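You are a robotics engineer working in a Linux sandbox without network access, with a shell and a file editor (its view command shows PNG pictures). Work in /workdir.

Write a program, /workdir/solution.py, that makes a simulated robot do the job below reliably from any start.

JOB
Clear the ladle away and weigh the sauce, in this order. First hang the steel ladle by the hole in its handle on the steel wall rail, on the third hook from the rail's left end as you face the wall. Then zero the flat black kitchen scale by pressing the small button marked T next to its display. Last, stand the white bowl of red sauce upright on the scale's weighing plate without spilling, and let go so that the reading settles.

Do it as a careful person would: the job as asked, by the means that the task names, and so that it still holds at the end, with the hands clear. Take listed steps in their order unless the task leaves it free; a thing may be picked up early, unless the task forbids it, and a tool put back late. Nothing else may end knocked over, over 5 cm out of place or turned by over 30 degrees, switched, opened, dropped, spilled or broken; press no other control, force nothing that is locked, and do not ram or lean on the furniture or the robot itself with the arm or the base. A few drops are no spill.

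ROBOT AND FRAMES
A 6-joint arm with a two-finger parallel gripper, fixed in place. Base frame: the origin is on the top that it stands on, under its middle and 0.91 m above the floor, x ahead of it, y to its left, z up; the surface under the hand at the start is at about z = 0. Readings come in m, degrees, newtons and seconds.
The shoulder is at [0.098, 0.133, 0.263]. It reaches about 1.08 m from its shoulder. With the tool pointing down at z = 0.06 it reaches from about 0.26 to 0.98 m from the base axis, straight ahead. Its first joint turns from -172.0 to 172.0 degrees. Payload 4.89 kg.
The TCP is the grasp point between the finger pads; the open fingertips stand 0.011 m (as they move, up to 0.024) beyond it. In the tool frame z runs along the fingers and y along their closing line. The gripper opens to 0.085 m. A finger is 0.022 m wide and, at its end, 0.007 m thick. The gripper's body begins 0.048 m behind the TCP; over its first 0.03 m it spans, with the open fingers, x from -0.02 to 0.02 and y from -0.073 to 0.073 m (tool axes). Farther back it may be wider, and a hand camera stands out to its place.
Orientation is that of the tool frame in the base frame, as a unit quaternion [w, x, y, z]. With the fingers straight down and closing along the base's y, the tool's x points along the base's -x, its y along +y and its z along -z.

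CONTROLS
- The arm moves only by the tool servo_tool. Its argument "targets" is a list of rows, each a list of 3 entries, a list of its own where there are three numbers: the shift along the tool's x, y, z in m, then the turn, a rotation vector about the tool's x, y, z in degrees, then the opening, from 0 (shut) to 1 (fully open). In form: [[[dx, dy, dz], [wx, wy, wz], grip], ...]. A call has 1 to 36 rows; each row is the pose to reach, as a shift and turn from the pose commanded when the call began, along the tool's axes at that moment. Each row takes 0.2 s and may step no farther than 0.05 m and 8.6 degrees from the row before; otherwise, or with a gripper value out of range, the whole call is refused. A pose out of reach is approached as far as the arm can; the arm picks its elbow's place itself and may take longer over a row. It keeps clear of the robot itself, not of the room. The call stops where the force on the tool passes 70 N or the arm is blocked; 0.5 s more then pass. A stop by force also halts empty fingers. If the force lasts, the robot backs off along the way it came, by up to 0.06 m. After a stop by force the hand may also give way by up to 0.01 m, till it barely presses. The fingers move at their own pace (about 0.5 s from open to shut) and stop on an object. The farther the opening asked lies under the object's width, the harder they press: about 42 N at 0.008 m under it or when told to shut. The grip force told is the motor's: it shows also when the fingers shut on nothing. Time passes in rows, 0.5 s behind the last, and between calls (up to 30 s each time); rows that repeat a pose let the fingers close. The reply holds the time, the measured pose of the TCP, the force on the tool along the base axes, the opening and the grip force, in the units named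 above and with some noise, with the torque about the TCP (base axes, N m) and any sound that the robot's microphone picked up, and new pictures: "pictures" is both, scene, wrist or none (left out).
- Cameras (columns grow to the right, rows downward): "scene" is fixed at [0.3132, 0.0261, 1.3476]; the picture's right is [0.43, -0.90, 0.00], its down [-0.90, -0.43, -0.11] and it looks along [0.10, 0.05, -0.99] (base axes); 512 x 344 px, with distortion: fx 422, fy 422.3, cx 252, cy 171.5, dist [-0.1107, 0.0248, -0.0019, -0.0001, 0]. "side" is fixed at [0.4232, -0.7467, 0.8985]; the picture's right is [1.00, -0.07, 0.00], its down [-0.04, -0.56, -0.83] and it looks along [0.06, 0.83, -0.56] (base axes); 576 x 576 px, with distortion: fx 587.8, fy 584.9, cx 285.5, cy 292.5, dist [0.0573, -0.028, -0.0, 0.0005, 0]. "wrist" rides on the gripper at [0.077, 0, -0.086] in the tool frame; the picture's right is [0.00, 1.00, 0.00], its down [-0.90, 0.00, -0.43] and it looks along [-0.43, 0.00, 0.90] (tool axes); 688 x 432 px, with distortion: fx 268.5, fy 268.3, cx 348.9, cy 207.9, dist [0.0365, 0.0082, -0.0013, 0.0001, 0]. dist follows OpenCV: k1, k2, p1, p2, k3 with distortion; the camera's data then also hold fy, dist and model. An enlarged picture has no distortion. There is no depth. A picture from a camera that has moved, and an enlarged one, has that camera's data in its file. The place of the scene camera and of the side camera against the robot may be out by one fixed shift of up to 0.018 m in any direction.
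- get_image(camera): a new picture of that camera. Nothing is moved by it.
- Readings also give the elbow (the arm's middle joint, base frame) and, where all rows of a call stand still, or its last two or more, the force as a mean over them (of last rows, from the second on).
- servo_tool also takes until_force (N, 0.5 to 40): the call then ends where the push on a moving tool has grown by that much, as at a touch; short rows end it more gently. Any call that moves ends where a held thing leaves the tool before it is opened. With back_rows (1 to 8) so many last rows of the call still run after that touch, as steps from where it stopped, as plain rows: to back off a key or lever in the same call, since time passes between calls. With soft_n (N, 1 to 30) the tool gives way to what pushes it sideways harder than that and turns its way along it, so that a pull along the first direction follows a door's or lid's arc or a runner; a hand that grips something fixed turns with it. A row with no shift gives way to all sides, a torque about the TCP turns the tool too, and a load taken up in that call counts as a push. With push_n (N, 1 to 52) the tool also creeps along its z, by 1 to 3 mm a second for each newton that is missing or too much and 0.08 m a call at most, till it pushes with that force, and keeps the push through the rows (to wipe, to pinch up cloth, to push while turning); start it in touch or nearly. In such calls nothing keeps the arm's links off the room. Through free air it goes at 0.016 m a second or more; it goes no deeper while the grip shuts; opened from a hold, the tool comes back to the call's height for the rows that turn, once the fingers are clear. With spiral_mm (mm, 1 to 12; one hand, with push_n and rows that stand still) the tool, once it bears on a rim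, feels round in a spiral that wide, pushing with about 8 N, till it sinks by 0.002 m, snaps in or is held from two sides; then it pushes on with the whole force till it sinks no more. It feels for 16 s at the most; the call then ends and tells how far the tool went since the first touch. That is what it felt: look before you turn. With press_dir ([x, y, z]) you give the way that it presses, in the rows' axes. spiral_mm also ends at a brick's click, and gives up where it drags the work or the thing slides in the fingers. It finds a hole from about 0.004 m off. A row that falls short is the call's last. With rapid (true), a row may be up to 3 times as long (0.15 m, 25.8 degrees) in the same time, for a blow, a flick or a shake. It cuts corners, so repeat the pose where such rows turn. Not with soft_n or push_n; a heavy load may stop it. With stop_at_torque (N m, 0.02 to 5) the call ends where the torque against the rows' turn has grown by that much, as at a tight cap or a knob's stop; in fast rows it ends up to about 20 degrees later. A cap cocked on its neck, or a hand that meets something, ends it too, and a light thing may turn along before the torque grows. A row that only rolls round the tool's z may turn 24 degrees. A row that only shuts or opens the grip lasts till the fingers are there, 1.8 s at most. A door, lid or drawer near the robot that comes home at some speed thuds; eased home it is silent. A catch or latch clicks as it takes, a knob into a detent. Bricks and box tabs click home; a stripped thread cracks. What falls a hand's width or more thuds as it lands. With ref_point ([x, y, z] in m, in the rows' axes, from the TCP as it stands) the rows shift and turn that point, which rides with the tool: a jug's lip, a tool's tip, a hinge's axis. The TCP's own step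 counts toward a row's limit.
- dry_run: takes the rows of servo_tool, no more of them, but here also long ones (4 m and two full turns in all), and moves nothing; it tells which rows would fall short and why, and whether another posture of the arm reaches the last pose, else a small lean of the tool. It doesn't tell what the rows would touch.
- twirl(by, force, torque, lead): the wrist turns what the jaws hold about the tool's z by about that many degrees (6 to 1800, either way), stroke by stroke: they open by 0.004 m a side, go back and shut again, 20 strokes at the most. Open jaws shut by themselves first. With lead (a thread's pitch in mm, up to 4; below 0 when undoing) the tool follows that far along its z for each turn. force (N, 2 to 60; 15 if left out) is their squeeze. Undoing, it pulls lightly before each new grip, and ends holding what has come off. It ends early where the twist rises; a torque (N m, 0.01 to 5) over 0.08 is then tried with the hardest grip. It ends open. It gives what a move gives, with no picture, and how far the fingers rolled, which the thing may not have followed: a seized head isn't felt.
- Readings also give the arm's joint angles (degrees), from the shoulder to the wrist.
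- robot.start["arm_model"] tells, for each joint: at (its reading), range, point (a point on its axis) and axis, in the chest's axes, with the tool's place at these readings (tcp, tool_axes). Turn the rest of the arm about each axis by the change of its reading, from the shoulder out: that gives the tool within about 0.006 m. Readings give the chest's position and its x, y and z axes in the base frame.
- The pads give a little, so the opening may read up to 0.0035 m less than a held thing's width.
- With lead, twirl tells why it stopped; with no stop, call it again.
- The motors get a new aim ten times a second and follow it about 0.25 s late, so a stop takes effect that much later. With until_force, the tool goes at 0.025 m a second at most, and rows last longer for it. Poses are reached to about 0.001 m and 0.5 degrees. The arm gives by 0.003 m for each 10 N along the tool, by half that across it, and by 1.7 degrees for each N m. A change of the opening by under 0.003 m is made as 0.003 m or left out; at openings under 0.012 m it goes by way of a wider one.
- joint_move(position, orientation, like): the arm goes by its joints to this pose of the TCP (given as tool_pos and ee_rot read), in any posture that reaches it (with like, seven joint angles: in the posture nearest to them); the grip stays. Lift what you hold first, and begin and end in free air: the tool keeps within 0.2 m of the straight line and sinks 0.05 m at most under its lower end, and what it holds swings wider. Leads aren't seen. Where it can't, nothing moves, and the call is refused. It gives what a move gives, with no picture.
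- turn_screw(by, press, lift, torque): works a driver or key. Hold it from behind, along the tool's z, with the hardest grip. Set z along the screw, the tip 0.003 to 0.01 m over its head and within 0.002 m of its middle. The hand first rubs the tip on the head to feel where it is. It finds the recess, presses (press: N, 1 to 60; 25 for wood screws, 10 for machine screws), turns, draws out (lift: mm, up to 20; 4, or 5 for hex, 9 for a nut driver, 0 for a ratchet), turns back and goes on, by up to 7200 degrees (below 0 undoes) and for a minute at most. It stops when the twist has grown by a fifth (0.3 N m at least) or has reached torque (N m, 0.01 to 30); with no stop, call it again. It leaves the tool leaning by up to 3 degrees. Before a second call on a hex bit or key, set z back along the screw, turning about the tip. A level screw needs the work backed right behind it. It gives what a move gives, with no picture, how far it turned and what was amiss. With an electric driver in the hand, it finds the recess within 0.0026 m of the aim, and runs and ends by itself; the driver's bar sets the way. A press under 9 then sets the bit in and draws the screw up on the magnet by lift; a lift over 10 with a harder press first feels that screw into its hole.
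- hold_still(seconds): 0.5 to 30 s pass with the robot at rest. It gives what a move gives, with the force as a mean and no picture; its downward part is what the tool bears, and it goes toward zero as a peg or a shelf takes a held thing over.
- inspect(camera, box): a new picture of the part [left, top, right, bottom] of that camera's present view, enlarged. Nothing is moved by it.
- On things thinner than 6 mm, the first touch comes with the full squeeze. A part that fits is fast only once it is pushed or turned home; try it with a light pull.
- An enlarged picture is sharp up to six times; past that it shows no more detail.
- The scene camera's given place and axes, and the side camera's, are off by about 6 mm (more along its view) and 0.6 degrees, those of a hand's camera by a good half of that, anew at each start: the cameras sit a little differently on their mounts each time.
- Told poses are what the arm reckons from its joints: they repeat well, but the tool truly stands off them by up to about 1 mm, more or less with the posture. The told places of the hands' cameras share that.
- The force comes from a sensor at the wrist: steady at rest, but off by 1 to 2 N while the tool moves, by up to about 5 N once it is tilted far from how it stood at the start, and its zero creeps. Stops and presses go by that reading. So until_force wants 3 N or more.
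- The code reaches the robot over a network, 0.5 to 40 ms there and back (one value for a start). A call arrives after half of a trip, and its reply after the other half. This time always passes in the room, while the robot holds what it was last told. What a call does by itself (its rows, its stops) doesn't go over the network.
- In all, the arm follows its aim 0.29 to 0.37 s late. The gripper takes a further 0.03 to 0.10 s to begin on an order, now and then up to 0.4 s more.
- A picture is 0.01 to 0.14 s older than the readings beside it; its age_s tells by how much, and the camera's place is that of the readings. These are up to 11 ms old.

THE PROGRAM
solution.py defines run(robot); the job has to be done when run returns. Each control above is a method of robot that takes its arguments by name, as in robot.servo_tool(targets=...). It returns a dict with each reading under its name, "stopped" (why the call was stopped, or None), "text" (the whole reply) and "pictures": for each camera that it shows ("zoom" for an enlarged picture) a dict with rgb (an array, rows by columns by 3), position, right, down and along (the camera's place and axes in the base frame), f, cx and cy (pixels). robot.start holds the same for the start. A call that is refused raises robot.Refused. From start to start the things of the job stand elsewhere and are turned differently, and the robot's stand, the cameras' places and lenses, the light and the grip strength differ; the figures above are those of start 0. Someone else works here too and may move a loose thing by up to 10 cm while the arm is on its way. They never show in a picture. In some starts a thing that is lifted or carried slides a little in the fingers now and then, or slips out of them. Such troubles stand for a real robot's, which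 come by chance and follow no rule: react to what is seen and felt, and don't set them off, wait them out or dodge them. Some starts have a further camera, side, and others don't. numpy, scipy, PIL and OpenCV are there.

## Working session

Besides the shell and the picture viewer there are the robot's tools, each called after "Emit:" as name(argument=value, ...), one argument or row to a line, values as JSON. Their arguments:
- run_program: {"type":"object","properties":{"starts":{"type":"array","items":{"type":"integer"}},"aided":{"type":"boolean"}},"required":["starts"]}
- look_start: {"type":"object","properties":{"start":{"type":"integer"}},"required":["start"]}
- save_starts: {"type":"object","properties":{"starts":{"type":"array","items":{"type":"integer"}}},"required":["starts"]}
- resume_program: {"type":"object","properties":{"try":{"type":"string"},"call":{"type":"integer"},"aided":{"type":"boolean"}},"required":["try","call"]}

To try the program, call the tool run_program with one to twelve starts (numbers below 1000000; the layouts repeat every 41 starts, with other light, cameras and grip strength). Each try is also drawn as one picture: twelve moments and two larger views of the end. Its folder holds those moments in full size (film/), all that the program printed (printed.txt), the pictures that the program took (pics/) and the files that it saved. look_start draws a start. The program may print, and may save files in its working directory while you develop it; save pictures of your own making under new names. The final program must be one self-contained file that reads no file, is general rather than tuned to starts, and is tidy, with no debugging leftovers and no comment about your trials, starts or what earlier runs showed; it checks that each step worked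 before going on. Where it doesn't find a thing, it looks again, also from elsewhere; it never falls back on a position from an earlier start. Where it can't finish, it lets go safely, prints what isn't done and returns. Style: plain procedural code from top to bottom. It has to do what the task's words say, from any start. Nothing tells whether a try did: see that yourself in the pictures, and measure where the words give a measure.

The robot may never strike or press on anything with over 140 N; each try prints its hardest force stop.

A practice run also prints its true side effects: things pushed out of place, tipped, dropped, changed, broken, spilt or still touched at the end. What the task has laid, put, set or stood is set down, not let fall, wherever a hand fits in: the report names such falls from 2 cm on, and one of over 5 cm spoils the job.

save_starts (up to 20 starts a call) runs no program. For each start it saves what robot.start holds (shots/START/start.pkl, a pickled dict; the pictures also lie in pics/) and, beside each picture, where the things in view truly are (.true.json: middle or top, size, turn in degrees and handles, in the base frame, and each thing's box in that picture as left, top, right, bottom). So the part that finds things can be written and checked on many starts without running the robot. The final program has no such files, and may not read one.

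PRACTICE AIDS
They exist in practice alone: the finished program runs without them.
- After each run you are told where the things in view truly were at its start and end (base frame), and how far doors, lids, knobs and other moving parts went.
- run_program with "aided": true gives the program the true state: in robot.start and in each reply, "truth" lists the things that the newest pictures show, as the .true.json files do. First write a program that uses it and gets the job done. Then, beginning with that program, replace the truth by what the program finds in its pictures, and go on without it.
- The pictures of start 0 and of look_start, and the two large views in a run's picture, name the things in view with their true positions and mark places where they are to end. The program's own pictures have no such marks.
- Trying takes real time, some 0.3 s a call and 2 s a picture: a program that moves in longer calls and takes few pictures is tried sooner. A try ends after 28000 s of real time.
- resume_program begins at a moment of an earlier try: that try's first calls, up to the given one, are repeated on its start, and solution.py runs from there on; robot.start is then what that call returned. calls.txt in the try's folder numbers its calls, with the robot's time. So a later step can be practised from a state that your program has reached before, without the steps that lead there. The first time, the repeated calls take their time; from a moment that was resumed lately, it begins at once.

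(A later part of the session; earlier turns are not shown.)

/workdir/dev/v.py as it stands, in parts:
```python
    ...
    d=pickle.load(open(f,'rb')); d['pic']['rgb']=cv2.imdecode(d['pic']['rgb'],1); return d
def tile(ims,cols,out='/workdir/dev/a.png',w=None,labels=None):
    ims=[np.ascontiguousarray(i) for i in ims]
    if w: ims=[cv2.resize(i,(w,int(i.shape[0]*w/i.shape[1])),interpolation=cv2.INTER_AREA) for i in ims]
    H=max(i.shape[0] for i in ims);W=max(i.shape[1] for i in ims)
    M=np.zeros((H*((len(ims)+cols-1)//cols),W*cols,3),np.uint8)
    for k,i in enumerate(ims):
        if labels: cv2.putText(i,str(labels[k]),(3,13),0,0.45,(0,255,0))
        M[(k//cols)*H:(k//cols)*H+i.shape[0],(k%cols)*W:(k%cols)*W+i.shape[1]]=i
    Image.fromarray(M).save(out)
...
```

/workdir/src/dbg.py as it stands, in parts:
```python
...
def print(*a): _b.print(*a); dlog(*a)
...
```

Emit:
run_program(
  starts=[1027,1030,1032,1033,1035,1038,1041,1043,1044,1046],
)

```text
start 1027: the program ran to its end; ended at 184 s after 88 calls; force stops 0; side effects: none; picture: runs/045_start1027/film.png
truly, at the start (base frame, m): sauce ladle middle [0.488, 0.091, 0.03], turned 75.0 degrees; third utensil rail hook top [0.4, 0.239, 0.515], turned 0.0 degrees; kitchen scale tare button middle [0.805, -0.175, 0.019], slid to -0.0 (shut 0.0, open 0.002); small bowl middle [0.519, -0.126, 0.034], turned 159.0 degrees; kitchen scale pan top [0.75, -0.071, 0.018], turned 0.0 degrees
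truly, at the end (base frame, m): sauce ladle middle [0.392, 0.245, 0.42], turned 35.0 degrees; third utensil rail hook top [0.4, 0.239, 0.515], turned 0.0 degrees; kitchen scale tare button middle [0.805, -0.175, 0.019], slid to -0.0 (shut 0.0, open 0.002); small bowl middle [0.753, -0.07, 0.052], turned 159.0 degrees; kitchen scale pan top [0.75, -0.071, 0.018], turned 0.0 degrees; blender speed dial middle [0.8, 0.065, 0.085], turned to 0.0 degrees (shut 0.0, open 120.0); blender jug middle [0.825, 0.158, 0.253], turned 0.0 degrees; kitchen scale middle [0.75, -0.089, 0.009], turned 0.0 degrees; blender drive middle [0.8, 0.158, 0.147], turned to -0.0 degrees (shut 0.0, open 180.0); blender lid middle [0.8, 0.158, 0.362], turned 0.0 degrees; blender middle [0.8, 0.158, 0.075], turned 0.0 degrees; stand mixer head middle [1.11, 0.029, 0.286], turned to 0.0 degrees (shut 0.0, open 50.0); stand mixer beater middle [1.11, -0.052, 0.131], turned to 0.0 degrees (shut 0.0, open 180.0); mixer bowl middle [1.128, -0.052, 0.116], turned 0.0 degrees; kitchen unit cupboard drawer middle [0.937, -0.075, -0.132], slid to 0.0 (shut 0.0, open 0.475); stand mixer middle [1.11, 0.018, 0.112], turned 0.0 degrees
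truly, parts that move: kitchen scale tare button slides from 0 (shut) to 2 (open) mm: -0 at the start, -0 to 1.8 on the way, -0 at the end; blender drive turns from 0 (shut) to 180 (open) degrees: -0 at the start, -0 to -0 on the way, -0 at the end; blender speed dial turns from 0 (shut) to 120 (open) degrees: 0 at the start, 0 to 0 on the way, 0 at the end; second kitchen unit drawer slides from 0 (shut) to 475 (open) mm: 0 at the start, 0 to 0 on the way, 0 at the end; stand mixer beater turns from 0 (shut) to 180 (open) degrees: 0 at the start, 0 to 0 on the way, 0 at the end; kitchen unit cupboard drawer slides from 0 (shut) to 475 (open) mm: 0 at the start, 0 to 0 on the way, 0 at the end; stand mixer head turns from 0 (shut) to 50 (open) degrees: 0 at the start, 0 to 0 on the way, 0 at the end
Done: the ladle hangs on the third hook, the scale was zeroed, and the bowl stands on it.

start 1030: the program ran to its end; ended at 192 s after 84 calls; force stops 0; side effects: none; picture: runs/045_start1030/film.png
truly, at the start (base frame, m): sauce ladle middle [0.45, 0.108, 0.03], turned 75.0 degrees; third utensil rail hook top [0.35, 0.339, 0.515], turned 0.0 degrees; kitchen scale tare button middle [0.874, -0.136, 0.019], slid to -0.0 (shut 0.0, open 0.002); small bowl middle [0.456, -0.11, 0.034], turned 166.0 degrees; kitchen scale pan top [0.819, -0.032, 0.018], turned 0.0 degrees
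truly, at the end (base frame, m): sauce ladle middle [0.361, 0.343, 0.42], turned 143.0 degrees; third utensil rail hook top [0.35, 0.339, 0.515], turned 0.0 degrees; kitchen scale tare button middle [0.874, -0.136, 0.019], slid to -0.0 (shut 0.0, open 0.002); small bowl middle [0.817, -0.028, 0.052], turned 165.0 degrees; kitchen scale pan top [0.819, -0.032, 0.018], turned 0.0 degrees; blender speed dial middle [0.75, 0.165, 0.085], turned to 0.0 degrees (shut 0.0, open 120.0); kitchen scale middle [0.819, -0.05, 0.009], turned 0.0 degrees; blender jug middle [0.775, 0.258, 0.253], turned 0.0 degrees; stand mixer beater middle [1.06, 0.048, 0.131], turned to 0.0 degrees (shut 0.0, open 180.0); blender lid middle [0.75, 0.258, 0.362], turned 0.0 degrees; blender middle [0.75, 0.258, 0.075], turned 0.0 degrees; mixer bowl middle [1.078, 0.048, 0.116], turned 0.0 degrees; stand mixer head middle [1.06, 0.129, 0.286], turned to 0.0 degrees (shut 0.0, open 50.0); stand mixer middle [1.06, 0.118, 0.112], turned 0.0 degrees; kitchen unit cupboard drawer middle [0.887, 0.025, -0.132], slid to 0.0 (shut 0.0, open 0.475)
truly, parts that move: kitchen scale tare button slides from 0 (shut) to 2 (open) mm: -0 at the start, -0 to 1.5 on the way, -0 at the end; left wall cupboard door turns from 0 (shut) to 108 (open) degrees: 0 at the start, 0 to 0 on the way, 0 at the end; spray bottle trigger turns from 0 (shut) to 20 (open) degrees: -0 at the start, -0 to -0 on the way, -0 at the end; blender speed dial turns from 0 (shut) to 120 (open) degrees: 0 at the start, 0 to 0 on the way, 0 at the end; blender drive turns from 0 (shut) to 180 (open) degrees: -0 at the start, -0 to -0 on the way, -0 at the end; top kitchen unit drawer slides from 0 (shut) to 475 (open) mm: 0 at the start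, 0 to 0 on the way, 0 at the end; second kitchen unit drawer slides from 0 (shut) to 475 (open) mm: 0 at the start, 0 to 0 on the way, 0 at the end; kitchen unit cupboard drawer slides from 0 (shut) to 475 (open) mm: 0 at the start, 0 to 0 on the way, 0 at the end
Done: the ladle hangs on the third hook, the scale was zeroed, and the bowl stands on it.

start 1032: the program ran to its end; ended at 322 s after 153 calls; force stops 0; side effects: none; picture: runs/045_start1032/film.png
truly, at the start (base frame, m): sauce ladle middle [0.403, 0.157, 0.03], turned 86.0 degrees; third utensil rail hook top [0.4, 0.289, 0.515], turned 0.0 degrees; kitchen scale tare button middle [0.839, -0.186, 0.019], slid to -0.0 (shut 0.0, open 0.002); small bowl middle [0.362, -0.138, 0.034], turned 163.0 degrees; kitchen scale pan top [0.784, -0.082, 0.018], turned 0.0 degrees; left wall cupboard door middle [0.65, 0.027, 0.969], turned to 0.0 degrees (shut 0.0, open 108.0)
truly, at the end (base frame, m): sauce ladle middle [0.388, 0.291, 0.42], turned 13.0 degrees; third utensil rail hook top [0.4, 0.289, 0.515], turned 0.0 degrees; kitchen scale tare button middle [0.839, -0.186, 0.019], slid to -0.0 (shut 0.0, open 0.002); small bowl middle [0.785, -0.083, 0.052], turned 132.0 degrees; kitchen scale pan top [0.784, -0.082, 0.018], turned 0.0 degrees; kitchen scale middle [0.784, -0.1, 0.009], turned 0.0 degrees; blender speed dial middle [0.8, 0.115, 0.085], turned to 0.0 degrees (shut 0.0, open 120.0); blender jug middle [0.825, 0.208, 0.253], turned 0.0 degrees; blender lid middle [0.8, 0.208, 0.362], turned 0.0 degrees; blender middle [0.8, 0.208, 0.075], turned 0.0 degrees; stand mixer beater middle [1.11, -0.002, 0.131], turned to 0.0 degrees (shut 0.0, open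 180.0); mixer bowl middle [1.128, -0.002, 0.116], turned 0.0 degrees; stand mixer head middle [1.11, 0.079, 0.286], turned to 0.0 degrees (shut 0.0, open 50.0); kitchen unit cupboard drawer middle [0.937, -0.025, -0.132], slid to 0.0 (shut 0.0, open 0.475); stand mixer middle [1.11, 0.068, 0.112], turned 0.0 degrees
truly, parts that move: kitchen scale tare button slides from 0 (shut) to 2 (open) mm: -0 at the start, -0 to 1.5 on the way, -0 at the end; left wall cupboard door turns from 0 (shut) to 108 (open) degrees: 0 at the start, 0 to 0 on the way, 0 at the end; top kitchen unit drawer slides from 0 (shut) to 475 (open) mm: 0 at the start, 0 to 0 on the way, 0 at the end; blender drive turns from 0 (shut) to 180 (open) degrees: -0 at the start, -0 to -0 on the way, -0 at the end; blender speed dial turns from 0 (shut) to 120 (open) degrees: 0 at the start, 0 to 0 on the way, 0 at the end; second kitchen unit drawer slides from 0 (shut) to 475 (open) mm: 0 at the start, 0 to 0 on the way, 0 at the end; stand mixer head turns from 0 (shut) to 50 (open) degrees: 0 at the start, 0 to 0 on the way, 0 at the end; kitchen unit cupboard drawer slides from 0 (shut) to 475 (open) mm: 0 at the start, 0 to 0 on the way, 0 at the end
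Done: the ladle hangs on the third hook, the scale was zeroed, and the bowl stands on it.

start 1033: the program ran to its end; ended at 165 s after 81 calls; force stops 0; side effects: none; picture: runs/045_start1033/film.png
truly, at the start (base frame, m): sauce ladle middle [0.441, 0.212, 0.03], turned -158.0 degrees; third utensil rail hook top [0.4, 0.289, 0.515], turned 0.0 degrees; kitchen scale tare button middle [0.862, -0.186, 0.019], slid to -0.0 (shut 0.0, open 0.002); small bowl middle [0.443, -0.151, 0.034], turned 71.0 degrees; kitchen scale pan top [0.807, -0.082, 0.018], turned 0.0 degrees
truly, at the end (base frame, m): sauce ladle middle [0.408, 0.293, 0.42], turned 149.0 degrees; third utensil rail hook top [0.4, 0.289, 0.515], turned 0.0 degrees; kitchen scale tare button middle [0.862, -0.186, 0.019], slid to -0.0 (shut 0.0, open 0.002); small bowl middle [0.81, -0.082, 0.052], turned 33.0 degrees; kitchen scale pan top [0.807, -0.082, 0.018], turned 0.0 degrees; kitchen scale middle [0.807, -0.1, 0.009], turned 0.0 degrees; blender speed dial middle [0.8, 0.115, 0.085], turned to 0.0 degrees (shut 0.0, open 120.0); blender jug middle [0.825, 0.208, 0.253], turned 0.0 degrees; blender lid middle [0.8, 0.208, 0.362], turned 0.0 degrees; blender middle [0.8, 0.208, 0.075], turned 0.0 degrees; stand mixer beater middle [1.11, -0.002, 0.131], turned to 0.0 degrees (shut 0.0, open 180.0); mixer bowl middle [1.128, -0.002, 0.116], turned 0.0 degrees; stand mixer head middle [1.11, 0.079, 0.286], turned to 0.0 degrees (shut 0.0, open 50.0); kitchen unit cupboard drawer middle [0.937, -0.025, -0.132], slid to 0.0 (shut 0.0, open 0.475); stand mixer middle [1.11, 0.068, 0.112], turned 0.0 degrees
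truly, parts that move: kitchen scale tare button slides from 0 (shut) to 2 (open) mm: -0 at the start, -0 to 1.5 on the way, -0 at the end; blender drive turns from 0 (shut) to 180 (open) degrees: -0 at the start, -0 to -0 on the way, -0 at the end; blender speed dial turns from 0 (shut) to 120 (open) degrees: 0 at the start, 0 to 0 on the way, 0 at the end; top kitchen unit drawer slides from 0 (shut) to 475 (open) mm: 0 at the start, 0 to 0 on the way, 0 at the end; second kitchen unit drawer slides from 0 (shut) to 475 (open) mm: 0 at the start, 0 to 0 on the way, 0 at the end; spray bottle trigger turns from 0 (shut) to 20 (open) degrees: -0 at the start, -0 to -0 on the way, -0 at the end; stand mixer beater turns from 0 (shut) to 180 (open) degrees: 0 at the start, 0 to 0 on the way, 0 at the end; kitchen unit cupboard drawer slides from 0 (shut) to 475 (open) mm: 0 at the start, 0 to 0 on the way, 0 at the end
Done: the ladle hangs on the third hook, the scale was zeroed, and the bowl stands on it.

start 1035: the program ran to its end; ended at 248 s after 114 calls; force stops 0; side effects: none; picture: runs/045_start1035/film.png
truly, at the start (base frame, m): sauce ladle middle [0.311, 0.24, 0.03], turned -76.0 degrees; third utensil rail hook top [0.4, 0.339, 0.515], turned 0.0 degrees; kitchen scale tare button middle [0.805, -0.059, 0.019], slid to -0.0 (shut 0.0, open 0.002); small bowl middle [0.44, -0.011, 0.034], turned -126.0 degrees; kitchen scale pan top [0.75, 0.045, 0.018], turned 0.0 degrees
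truly, at the end (base frame, m): sauce ladle middle [0.411, 0.339, 0.421], turned 160.0 degrees; third utensil rail hook top [0.4, 0.339, 0.515], turned 0.0 degrees; kitchen scale tare button middle [0.805, -0.059, 0.019], slid to -0.0 (shut 0.0, open 0.002); small bowl middle [0.75, 0.049, 0.052], turned -124.0 degrees; kitchen scale pan top [0.75, 0.045, 0.018], turned 0.0 degrees; blender speed dial middle [0.8, 0.165, 0.085], turned to 0.0 degrees (shut 0.0, open 120.0); blender jug middle [0.825, 0.258, 0.253], turned 0.0 degrees; blender drive middle [0.8, 0.258, 0.147], turned to -0.0 degrees (shut 0.0, open 180.0); kitchen scale middle [0.75, 0.027, 0.009], turned 0.0 degrees; blender lid middle [0.8, 0.258, 0.362], turned 0.0 degrees; blender middle [0.8, 0.258, 0.075], turned 0.0 degrees; stand mixer head middle [1.11, 0.129, 0.286], turned to 0.0 degrees (shut 0.0, open 50.0); stand mixer beater middle [1.11, 0.048, 0.131], turned to 0.0 degrees (shut 0.0, open 180.0); mixer bowl middle [1.128, 0.048, 0.116], turned 0.0 degrees; stand mixer middle [1.11, 0.118, 0.112], turned 0.0 degrees; kitchen unit cupboard drawer middle [0.937, 0.025, -0.132], slid to 0.0 (shut 0.0, open 0.475)
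truly, parts that move: kitchen scale tare button slides from 0 (shut) to 2 (open) mm: -0 at the start, -0 to 1.8 on the way, -0 at the end; blender speed dial turns from 0 (shut) to 120 (open) degrees: 0 at the start, 0 to 0 on the way, 0 at the end; stand mixer beater turns from 0 (shut) to 180 (open) degrees: 0 at the start, 0 to 0 on the way, 0 at the end; stand mixer head turns from 0 (shut) to 50 (open) degrees: 0 at the start, 0 to 0 on the way, 0 at the end; kitchen unit cupboard drawer slides from 0 (shut) to 475 (open) mm: 0 at the start, 0 to 0 on the way, 0 at the end; blender drive turns from 0 (shut) to 180 (open) degrees: -0 at the start, -0 to -0 on the way, -0 at the end
Done: the ladle hangs on the third hook, the scale was zeroed, and the bowl stands on it.

start 1038: the program ran to its end; ended at 168 s after 83 calls; force stops 0; side effects: none; picture: runs/045_start1038/film.png
truly, at the start (base frame, m): sauce ladle middle [0.422, -0.035, 0.03], turned -66.0 degrees; third utensil rail hook top [0.4, 0.289, 0.515], turned 0.0 degrees; kitchen scale tare button middle [0.85, -0.186, 0.019], slid to -0.0 (shut 0.0, open 0.002); small bowl middle [0.606, -0.108, 0.034], turned -96.0 degrees; kitchen scale pan top [0.795, -0.082, 0.018], turned 0.0 degrees
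truly, at the end (base frame, m): sauce ladle middle [0.41, 0.292, 0.42], turned 150.0 degrees; third utensil rail hook top [0.4, 0.289, 0.515], turned 0.0 degrees; kitchen scale tare button middle [0.85, -0.186, 0.019], slid to -0.0 (shut 0.0, open 0.002); small bowl middle [0.798, -0.085, 0.052], turned -97.0 degrees; kitchen scale pan top [0.795, -0.082, 0.018], turned 0.0 degrees; kitchen scale middle [0.795, -0.1, 0.009], turned 0.0 degrees; blender speed dial middle [0.8, 0.115, 0.085], turned to 0.0 degrees (shut 0.0, open 120.0); blender jug middle [0.825, 0.208, 0.253], turned 0.0 degrees; blender lid middle [0.8, 0.208, 0.362], turned 0.0 degrees; blender middle [0.8, 0.208, 0.075], turned 0.0 degrees; stand mixer beater middle [1.11, -0.002, 0.131], turned to 0.0 degrees (shut 0.0, open 180.0); mixer bowl middle [1.128, -0.002, 0.116], turned 0.0 degrees; stand mixer head middle [1.11, 0.079, 0.286], turned to 0.0 degrees (shut 0.0, open 50.0); kitchen unit cupboard drawer middle [0.937, -0.025, -0.132], slid to 0.0 (shut 0.0, open 0.475); stand mixer middle [1.11, 0.068, 0.112], turned 0.0 degrees
truly, parts that move: kitchen scale tare button slides from 0 (shut) to 2 (open) mm: -0 at the start, -0 to 1.4 on the way, -0 at the end; left wall cupboard door turns from 0 (shut) to 108 (open) degrees: 0 at the start, 0 to 0 on the way, 0 at the end; spray bottle trigger turns from 0 (shut) to 20 (open) degrees: -0 at the start, -0 to -0 on the way, -0 at the end; top kitchen unit drawer slides from 0 (shut) to 475 (open) mm: 0 at the start, 0 to 0 on the way, 0 at the end; blender speed dial turns from 0 (shut) to 120 (open) degrees: 0 at the start, 0 to 0 on the way, 0 at the end; blender drive turns from 0 (shut) to 180 (open) degrees: -0 at the start, -0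 to -0 on the way, -0 at the end; second kitchen unit drawer slides from 0 (shut) to 475 (open) mm: 0 at the start, 0 to 0 on the way, 0 at the end; stand mixer beater turns from 0 (shut) to 180 (open) degrees: 0 at the start, 0 to 0 on the way, 0 at the end
Done: the ladle hangs on the third hook, the scale was zeroed, and the bowl stands on it.

start 1041: the program ran to its end; ended at 145 s after 85 calls; force stops 0; side effects: none; picture: runs/045_start1041/film.png
truly, at the start (base frame, m): sauce ladle middle [0.34, 0.059, 0.03], turned -100.0 degrees; third utensil rail hook top [0.4, 0.389, 0.515], turned 0.0 degrees; kitchen scale tare button middle [0.741, -0.086, 0.019], slid to -0.0 (shut 0.0, open 0.002); small bowl middle [0.486, -0.04, 0.034], turned 0.0 degrees; kitchen scale pan top [0.686, 0.018, 0.018], turned 0.0 degrees
truly, at the end (base frame, m): sauce ladle middle [0.41, 0.391, 0.421], turned 142.0 degrees; third utensil rail hook top [0.4, 0.389, 0.515], turned 0.0 degrees; kitchen scale tare button middle [0.741, -0.086, 0.019], slid to -0.0 (shut 0.0, open 0.002); small bowl middle [0.689, 0.019, 0.052], turned 1.0 degrees; kitchen scale pan top [0.686, 0.018, 0.018], turned 0.0 degrees; kitchen scale middle [0.686, 0.0, 0.009], turned 0.0 degrees; blender speed dial middle [0.8, 0.215, 0.085], turned to 0.0 degrees (shut 0.0, open 120.0); blender jug middle [0.825, 0.308, 0.253], turned 0.0 degrees; blender lid middle [0.8, 0.308, 0.362], turned 0.0 degrees; blender middle [0.8, 0.308, 0.075], turned 0.0 degrees; stand mixer beater middle [1.11, 0.098, 0.131], turned to 0.0 degrees (shut 0.0, open 180.0); kitchen unit cupboard drawer middle [0.937, 0.075, -0.132], slid to 0.0 (shut 0.0, open 0.475); mixer bowl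 middle [1.128, 0.098, 0.116], turned 0.0 degrees; stand mixer head middle [1.11, 0.179, 0.286], turned to 0.0 degrees (shut 0.0, open 50.0)
truly, parts that move: kitchen scale tare button slides from 0 (shut) to 2 (open) mm: -0 at the start, -0 to 1.7 on the way, -0 at the end; top kitchen unit drawer slides from 0 (shut) to 475 (open) mm: 0 at the start, 0 to 0 on the way, 0 at the end; second kitchen unit drawer slides from 0 (shut) to 475 (open) mm: 0 at the start, 0 to 0 on the way, 0 at the end; blender speed dial turns from 0 (shut) to 120 (open) degrees: 0 at the start, 0 to 0 on the way, 0 at the end; kitchen unit cupboard drawer slides from 0 (shut) to 475 (open) mm: 0 at the start, 0 to 0 on the way, 0 at the end; stand mixer beater turns from 0 (shut) to 180 (open) degrees: 0 at the start, 0 to 0 on the way, 0 at the end; stand mixer head turns from 0 (shut) to 50 (open) degrees: 0 at the start, 0 to 0 on the way, 0 at the end
Done: the ladle hangs on the third hook, the scale was zeroed, and the bowl stands on it.

start 1043: the program ran to its end; ended at 212 s after 109 calls; force stops 0; side effects: none; picture: runs/045_start1043/film.png
truly, at the start (base frame, m): sauce ladle middle [0.523, 0.315, 0.03], turned -32.0 degrees; third utensil rail hook top [0.4, 0.339, 0.515], turned 0.0 degrees; kitchen scale tare button middle [0.896, -0.136, 0.019], slid to -0.0 (shut 0.0, open 0.002); small bowl middle [0.611, -0.136, 0.034], turned 77.0 degrees; kitchen scale pan top [0.841, -0.032, 0.018], turned 0.0 degrees; left wall cupboard door middle [0.65, 0.077, 0.969], turned to 0.0 degrees (shut 0.0, open 108.0)
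truly, at the end (base frame, m): sauce ladle middle [0.391, 0.346, 0.42], turned 36.0 degrees; third utensil rail hook top [0.4, 0.339, 0.515], turned 0.0 degrees; kitchen scale tare button middle [0.896, -0.136, 0.019], slid to -0.0 (shut 0.0, open 0.002); small bowl middle [0.841, -0.031, 0.052], turned 70.0 degrees; kitchen scale pan top [0.841, -0.032, 0.018], turned 0.0 degrees; kitchen scale middle [0.841, -0.05, 0.009], turned 0.0 degrees; blender speed dial middle [0.8, 0.165, 0.085], turned to 0.0 degrees (shut 0.0, open 120.0); stand mixer beater middle [1.11, 0.048, 0.131], turned to 0.0 degrees (shut 0.0, open 180.0); mixer bowl middle [1.128, 0.048, 0.116], turned 0.0 degrees; stand mixer head middle [1.11, 0.129, 0.286], turned to 0.0 degrees (shut 0.0, open 50.0); blender jug middle [0.825, 0.258, 0.253], turned 0.0 degrees; blender drive middle [0.8, 0.258, 0.147], turned to -0.0 degrees (shut 0.0, open 180.0); blender lid middle [0.8, 0.258, 0.362], turned 0.0 degrees; blender middle [0.8, 0.258, 0.075], turned 0.0 degrees; stand mixer middle [1.11, 0.118, 0.112], turned 0.0 degrees; kitchen unit cupboard drawer middle [0.937, 0.025, -0.132], slid to 0.0 (shut 0.0, open 0.475)
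truly, parts that move: kitchen scale tare button slides from 0 (shut) to 2 (open) mm: -0 at the start, -0 to 1.5 on the way, -0 at the end; left wall cupboard door turns from 0 (shut) to 108 (open) degrees: 0 at the start, 0 to 0 on the way, 0 at the end; blender drive turns from 0 (shut) to 180 (open) degrees: -0 at the start, -0 to -0 on the way, -0 at the end; blender speed dial turns from 0 (shut) to 120 (open) degrees: 0 at the start, 0 to 0 on the way, 0 at the end; top kitchen unit drawer slides from 0 (shut) to 475 (open) mm: 0 at the start, 0 to 0 on the way, 0 at the end; second kitchen unit drawer slides from 0 (shut) to 475 (open) mm: 0 at the start, 0 to 0 on the way, 0 at the end; spray bottle trigger turns from 0 (shut) to 20 (open) degrees: -0 at the start, -0 to -0 on the way, -0 at the end; stand mixer beater turns from 0 (shut) to 180 (open) degrees: 0 at the start, 0 to 0 on the way, 0 at the end
Done: the ladle hangs on the third hook, the scale was zeroed, and the bowl stands on it.

start 1044: the program ran to its end; ended at 272 s after 128 calls; force stops 0; side effects: none; picture: runs/045_start1044/film.png
truly, at the start (base frame, m): sauce ladle middle [0.522, -0.089, 0.03], turned 73.0 degrees; third utensil rail hook top [0.4, 0.289, 0.515], turned 0.0 degrees; kitchen scale tare button middle [0.758, -0.186, 0.019], slid to -0.0 (shut 0.0, open 0.002); small bowl middle [0.356, -0.209, 0.034], turned -80.0 degrees; kitchen scale pan top [0.703, -0.082, 0.018], turned 0.0 degrees
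truly, at the end (base frame, m): sauce ladle middle [0.41, 0.293, 0.42], turned 137.0 degrees; third utensil rail hook top [0.4, 0.289, 0.515], turned 0.0 degrees; kitchen scale tare button middle [0.758, -0.186, 0.019], slid to -0.0 (shut 0.0, open 0.002); small bowl middle [0.707, -0.082, 0.052], turned -82.0 degrees; kitchen scale pan top [0.703, -0.082, 0.018], turned 0.0 degrees; kitchen scale middle [0.703, -0.1, 0.009], turned 0.0 degrees; blender speed dial middle [0.8, 0.115, 0.085], turned to 0.0 degrees (shut 0.0, open 120.0); blender jug middle [0.825, 0.208, 0.253], turned 0.0 degrees; blender drive middle [0.8, 0.208, 0.147], turned to -0.0 degrees (shut 0.0, open 180.0); blender lid middle [0.8, 0.208, 0.362], turned 0.0 degrees; blender middle [0.8, 0.208, 0.075], turned 0.0 degrees; stand mixer beater middle [1.11, -0.002, 0.131], turned to 0.0 degrees (shut 0.0, open 180.0); kitchen unit cupboard drawer middle [0.937, -0.025, -0.132], slid to 0.0 (shut 0.0, open 0.475); mixer bowl middle [1.128, -0.002, 0.116], turned 0.0 degrees; stand mixer head middle [1.11, 0.079, 0.286], turned to 0.0 degrees (shut 0.0, open 50.0)
truly, parts that move: kitchen scale tare button slides from 0 (shut) to 2 (open) mm: -0 at the start, -0 to 1.8 on the way, -0 at the end; top kitchen unit drawer slides from 0 (shut) to 475 (open) mm: 0 at the start, 0 to 0 on the way, 0 at the end; blender speed dial turns from 0 (shut) to 120 (open) degrees: 0 at the start, 0 to 0 on the way, 0 at the end; blender drive turns from 0 (shut) to 180 (open) degrees: -0 at the start, -0 to -0 on the way, -0 at the end; second kitchen unit drawer slides from 0 (shut) to 475 (open) mm: 0 at the start, 0 to 0 on the way, 0 at the end; kitchen unit cupboard drawer slides from 0 (shut) to 475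 (open) mm: 0 at the start, 0 to 0 on the way, 0 at the end; stand mixer beater turns from 0 (shut) to 180 (open) degrees: 0 at the start, 0 to 0 on the way, 0 at the end; stand mixer head turns from 0 (shut) to 50 (open) degrees: 0 at the start, 0 to 0 on the way, 0 at the end
Done: the ladle hangs on the third hook, the scale was zeroed, and the bowl stands on it.

start 1046: the program ran to its end; ended at 234 s after 114 calls; force stops 0; side effects: none; picture: runs/045_start1046/film.png
truly, at the start (base frame, m): sauce ladle middle [0.376, 0.098, 0.03], turned -171.0 degrees; third utensil rail hook top [0.4, 0.289, 0.515], turned 0.0 degrees; kitchen scale tare button middle [0.706, -0.186, 0.019], slid to -0.0 (shut 0.0, open 0.002); small bowl middle [0.402, -0.179, 0.034], turned 157.0 degrees; kitchen scale pan top [0.651, -0.082, 0.018], turned 0.0 degrees; left wall cupboard door middle [0.65, 0.027, 0.969], turned to 0.0 degrees (shut 0.0, open 108.0)
truly, at the end (base frame, m): sauce ladle middle [0.409, 0.291, 0.42], turned 162.0 degrees; third utensil rail hook top [0.4, 0.289, 0.515], turned 0.0 degrees; kitchen scale tare button middle [0.706, -0.186, 0.019], slid to -0.0 (shut 0.0, open 0.002); small bowl middle [0.655, -0.084, 0.052], turned 155.0 degrees; kitchen scale pan top [0.651, -0.082, 0.018], turned 0.0 degrees; kitchen scale middle [0.651, -0.1, 0.009], turned 0.0 degrees; blender speed dial middle [0.8, 0.115, 0.085], turned to 0.0 degrees (shut 0.0, open 120.0); blender jug middle [0.825, 0.208, 0.253], turned 0.0 degrees; blender drive middle [0.8, 0.208, 0.147], turned to -0.0 degrees (shut 0.0, open 180.0); blender lid middle [0.8, 0.208, 0.362], turned 0.0 degrees; blender middle [0.8, 0.208, 0.075], turned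 0.0 degrees
truly, parts that move: kitchen scale tare button slides from 0 (shut) to 2 (open) mm: -0 at the start, -0 to 1.6 on the way, -0 at the end; left wall cupboard door turns from 0 (shut) to 108 (open) degrees: 0 at the start, 0 to 0 on the way, 0 at the end; spray bottle trigger turns from 0 (shut) to 20 (open) degrees: -0 at the start, -0 to -0 on the way, -0 at the end; top kitchen unit drawer slides from 0 (shut) to 475 (open) mm: 0 at the start, 0 to 0 on the way, 0 at the end; blender speed dial turns from 0 (shut) to 120 (open) degrees: 0 at the start, 0 to 0 on the way, 0 at the end; blender drive turns from 0 (shut) to 180 (open) degrees: -0 at the start, -0 to -0 on the way, -0 at the end; kitchen unit cupboard drawer slides from 0 (shut) to 475 (open) mm: 0 at the start, 0 to 0 on the way, 0 at the end; stand mixer beater turns from 0 (shut) to 180 (open) degrees: 0 at the start, 0 to 0 on the way, 0 at the end
Done: the ladle hangs on the third hook, the scale was zeroed, and the bowl stands on it.
```

```bash
cd /workdir && cp solution.py final_v1.py && ls runs/045_start1032 runs/045_start1032/film; ls runs/045_start1032/pics | tail -4; sed -n 30,36p runs/045_start1032/calls.txt | cut -c1-200; for d in runs/045_*; do echo $d $(grep -c "left the tool" $d/calls.txt) $(grep -c "thud" $d/calls.txt) $(grep -c "limit\|blocked" $d/calls.txt); done; python - <<'E'
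import cv2,glob,numpy as np
ims=[]
for d in sorted(glob.glob('/workdir/runs/045_*')):
    im=cv2.imread(d+'/film.png'); h=im.shape[0]; e=cv2.resize(im[h-400:],(690,216),interpolation=cv2.INTER_AREA)
    cv2.putText(e,d[-4:],(5,20),0,0.7,(0,255,0),2); ims.append(e)
cv2.imwrite('/workdir/dev/a.png',np.vstack([np.hstack(ims[i:i+2]) for i in range(0,10,2)]))
E
```

```text
runs/045_start1032:
calls.txt
film
film.png
pics
printed.txt
solution.py

runs/045_start1032/film:
00_0s.png
01_23s.png
02_43s.png
03_63s.png
04_81s.png
05_100s.png
06_130s.png
07_158s.png
08_188s.png
09_221s.png
10_261s.png
11_322s.png
178_wrist.json
178_wrist.png
186_wrist.json
186_wrist.png
30 61.2 s servo_tool
31 62.9 s servo_tool
32 62.9 s get_image
33 67.2 s servo_tool
34 68.9 s servo_tool
35 71.9 s servo_tool
36 73.3 s servo_tool
runs/045_start1027 0 0 0
runs/045_start1030 0 0 0
runs/045_start1032 0 0 0
runs/045_start1033 0 0 0
runs/045_start1035 0 0 0
runs/045_start1038 0 0 0
runs/045_start1041 0 0 0
runs/045_start1043 0 0 0
runs/045_start1044 0 0 0
runs/045_start1046 0 0 0
```

View /workdir/dev/a.png

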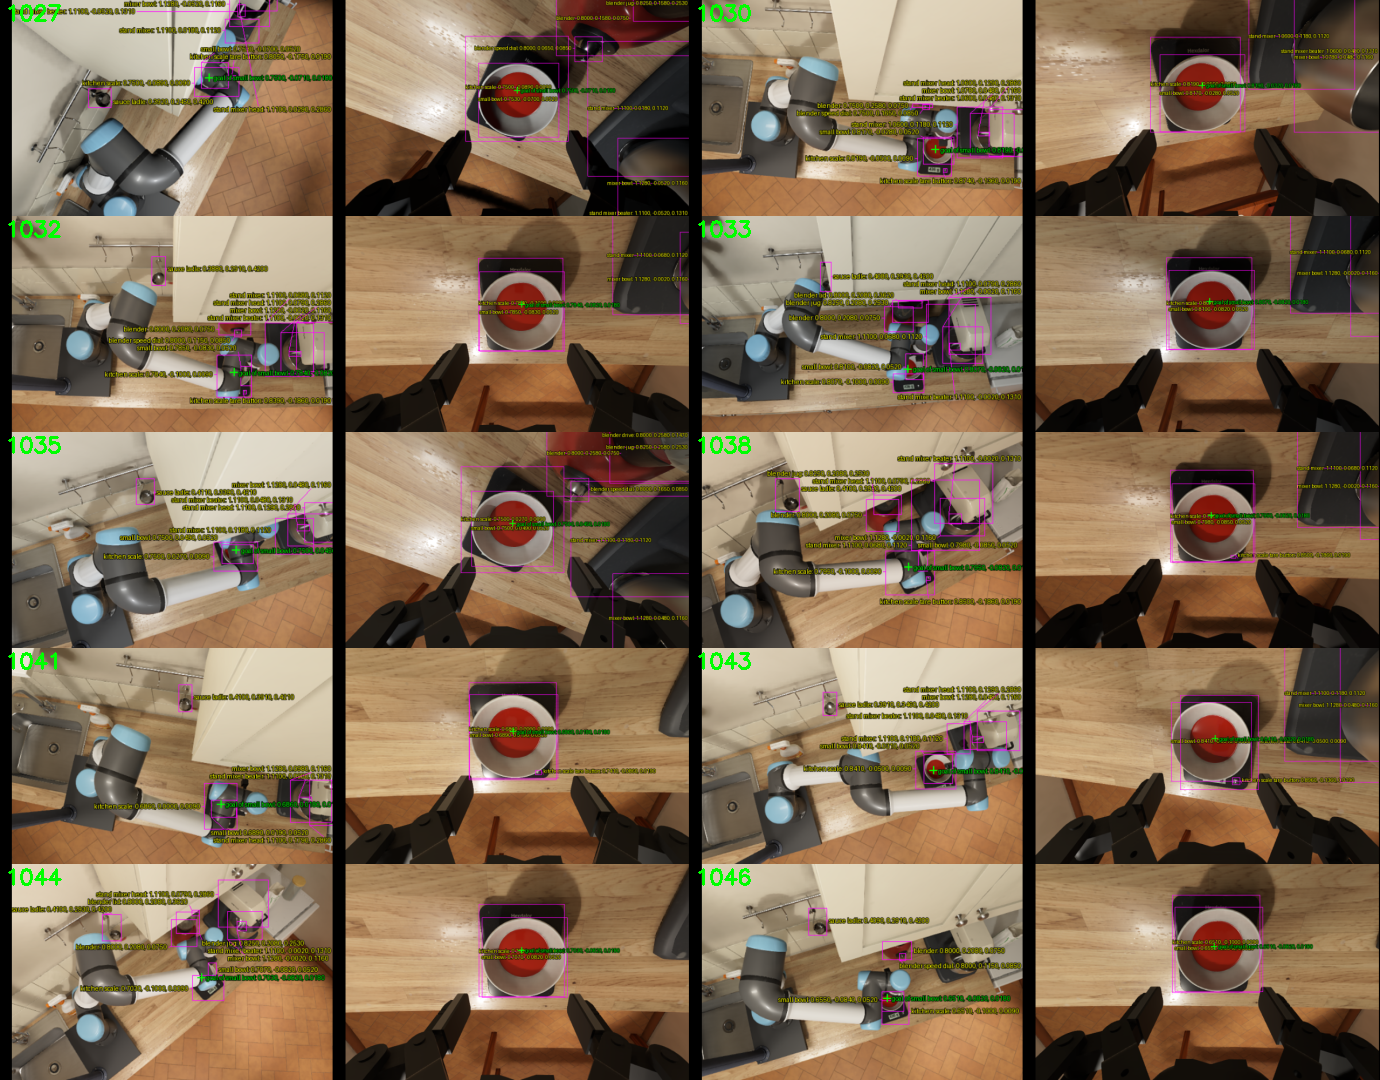

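```bash
cd /workdir && python - <<'E'
import cv2,glob,numpy as np
for d in sorted(glob.glob('/workdir/runs/045_*')):
    seq=''.join({'servo_tool':'.','get_image':'P','hold_still':'h','joint_move':'j'}[l.split()[-1]] for l in open(d+'/calls.txt') if l.split() and l.split()[-1] in('servo_tool','get_image','hold_still','joint_move'))
    print(d[-4:],seq.count('P'),seq)
rows=[]
for n in (1032,1035,1043,1044,1046):
    fs=sorted(glob.glob(f'/workdir/runs/045_start{n}/pics/*_wrist.png')); fs=[f for f in fs if not f.split('/')[-1].startswith('000')][3:-7]
    ims=[]
    for f in fs:
        e=cv2.resize(cv2.imread(f),(172,108),interpolation=cv2.INTER_AREA); cv2.putText(e,f'{n}/'+f.split('/')[-1][:3],(3,12),0,0.4,(0,255,0),1); ims.append(e)
    ims+= [ims[0]*0]*(-len(ims)%8)
    rows+=[np.hstack(ims[i:i+8]) for i in range(0,len(ims),8)]
cv2.imwrite('/workdir/dev/a.png',np.vstack(rows))
E
```

```text
1027 16 ..PP..P..P.....h.....P.....P....j....hP.hP.hP.....j..hP..P....P.......P..P....hPh......P
1030 17 ....PP..P..P........P..P.....P....hP.hP.hP....hP..P.....P......P..P.....hPh........P
1032 26 ...PP..P..P.....h.....P.....h..P.....P..j...hP.hP.hP..h...jh..P..P..P.....h...h.....P.....P....j...hP.hP.hP.....j..hP..P....P......P..P..P.....hPh......P
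1033 16 ....PP..P..P......h.....P.....P....hP.hP.hP....hP..P....P......P..P....hPh......P
1035 19 ..PP..P...P........P..P...j....h...j..h.....P.....h.....P.....P.....hP.hP.hP....hP..P....P......P..P....hPh......P
1038 16 .....PP..P..P.....h.....P.....P....hP.hP.hP....hP..P....P........P..P....hPh......P
1041 22 .P.P.P.P..PP..P..P.......P..P.....P....hP.hP.hP.hP....hP..P..P.....P..P....hPh......P
1043 21 ...PP..P..P.......h.....P.....P...hP.hP.hP..h...h.....P.....P...hP.hP.hP....hP...P..P......P..P....hPh......P
1044 23 ......PP..P..P........P..P..P.....P.h..h.....P.....P.h..h.....P.....h..P.....P....hP.hP.hP....hP..P....P......P..P....hPh......P
1046 20 .....PP..P..P.....h.....P.....P..h..P..P.....h..h.....P.....P....hP.hP.hP....hP..P..j..P.....j..P..P....hPh......P
```

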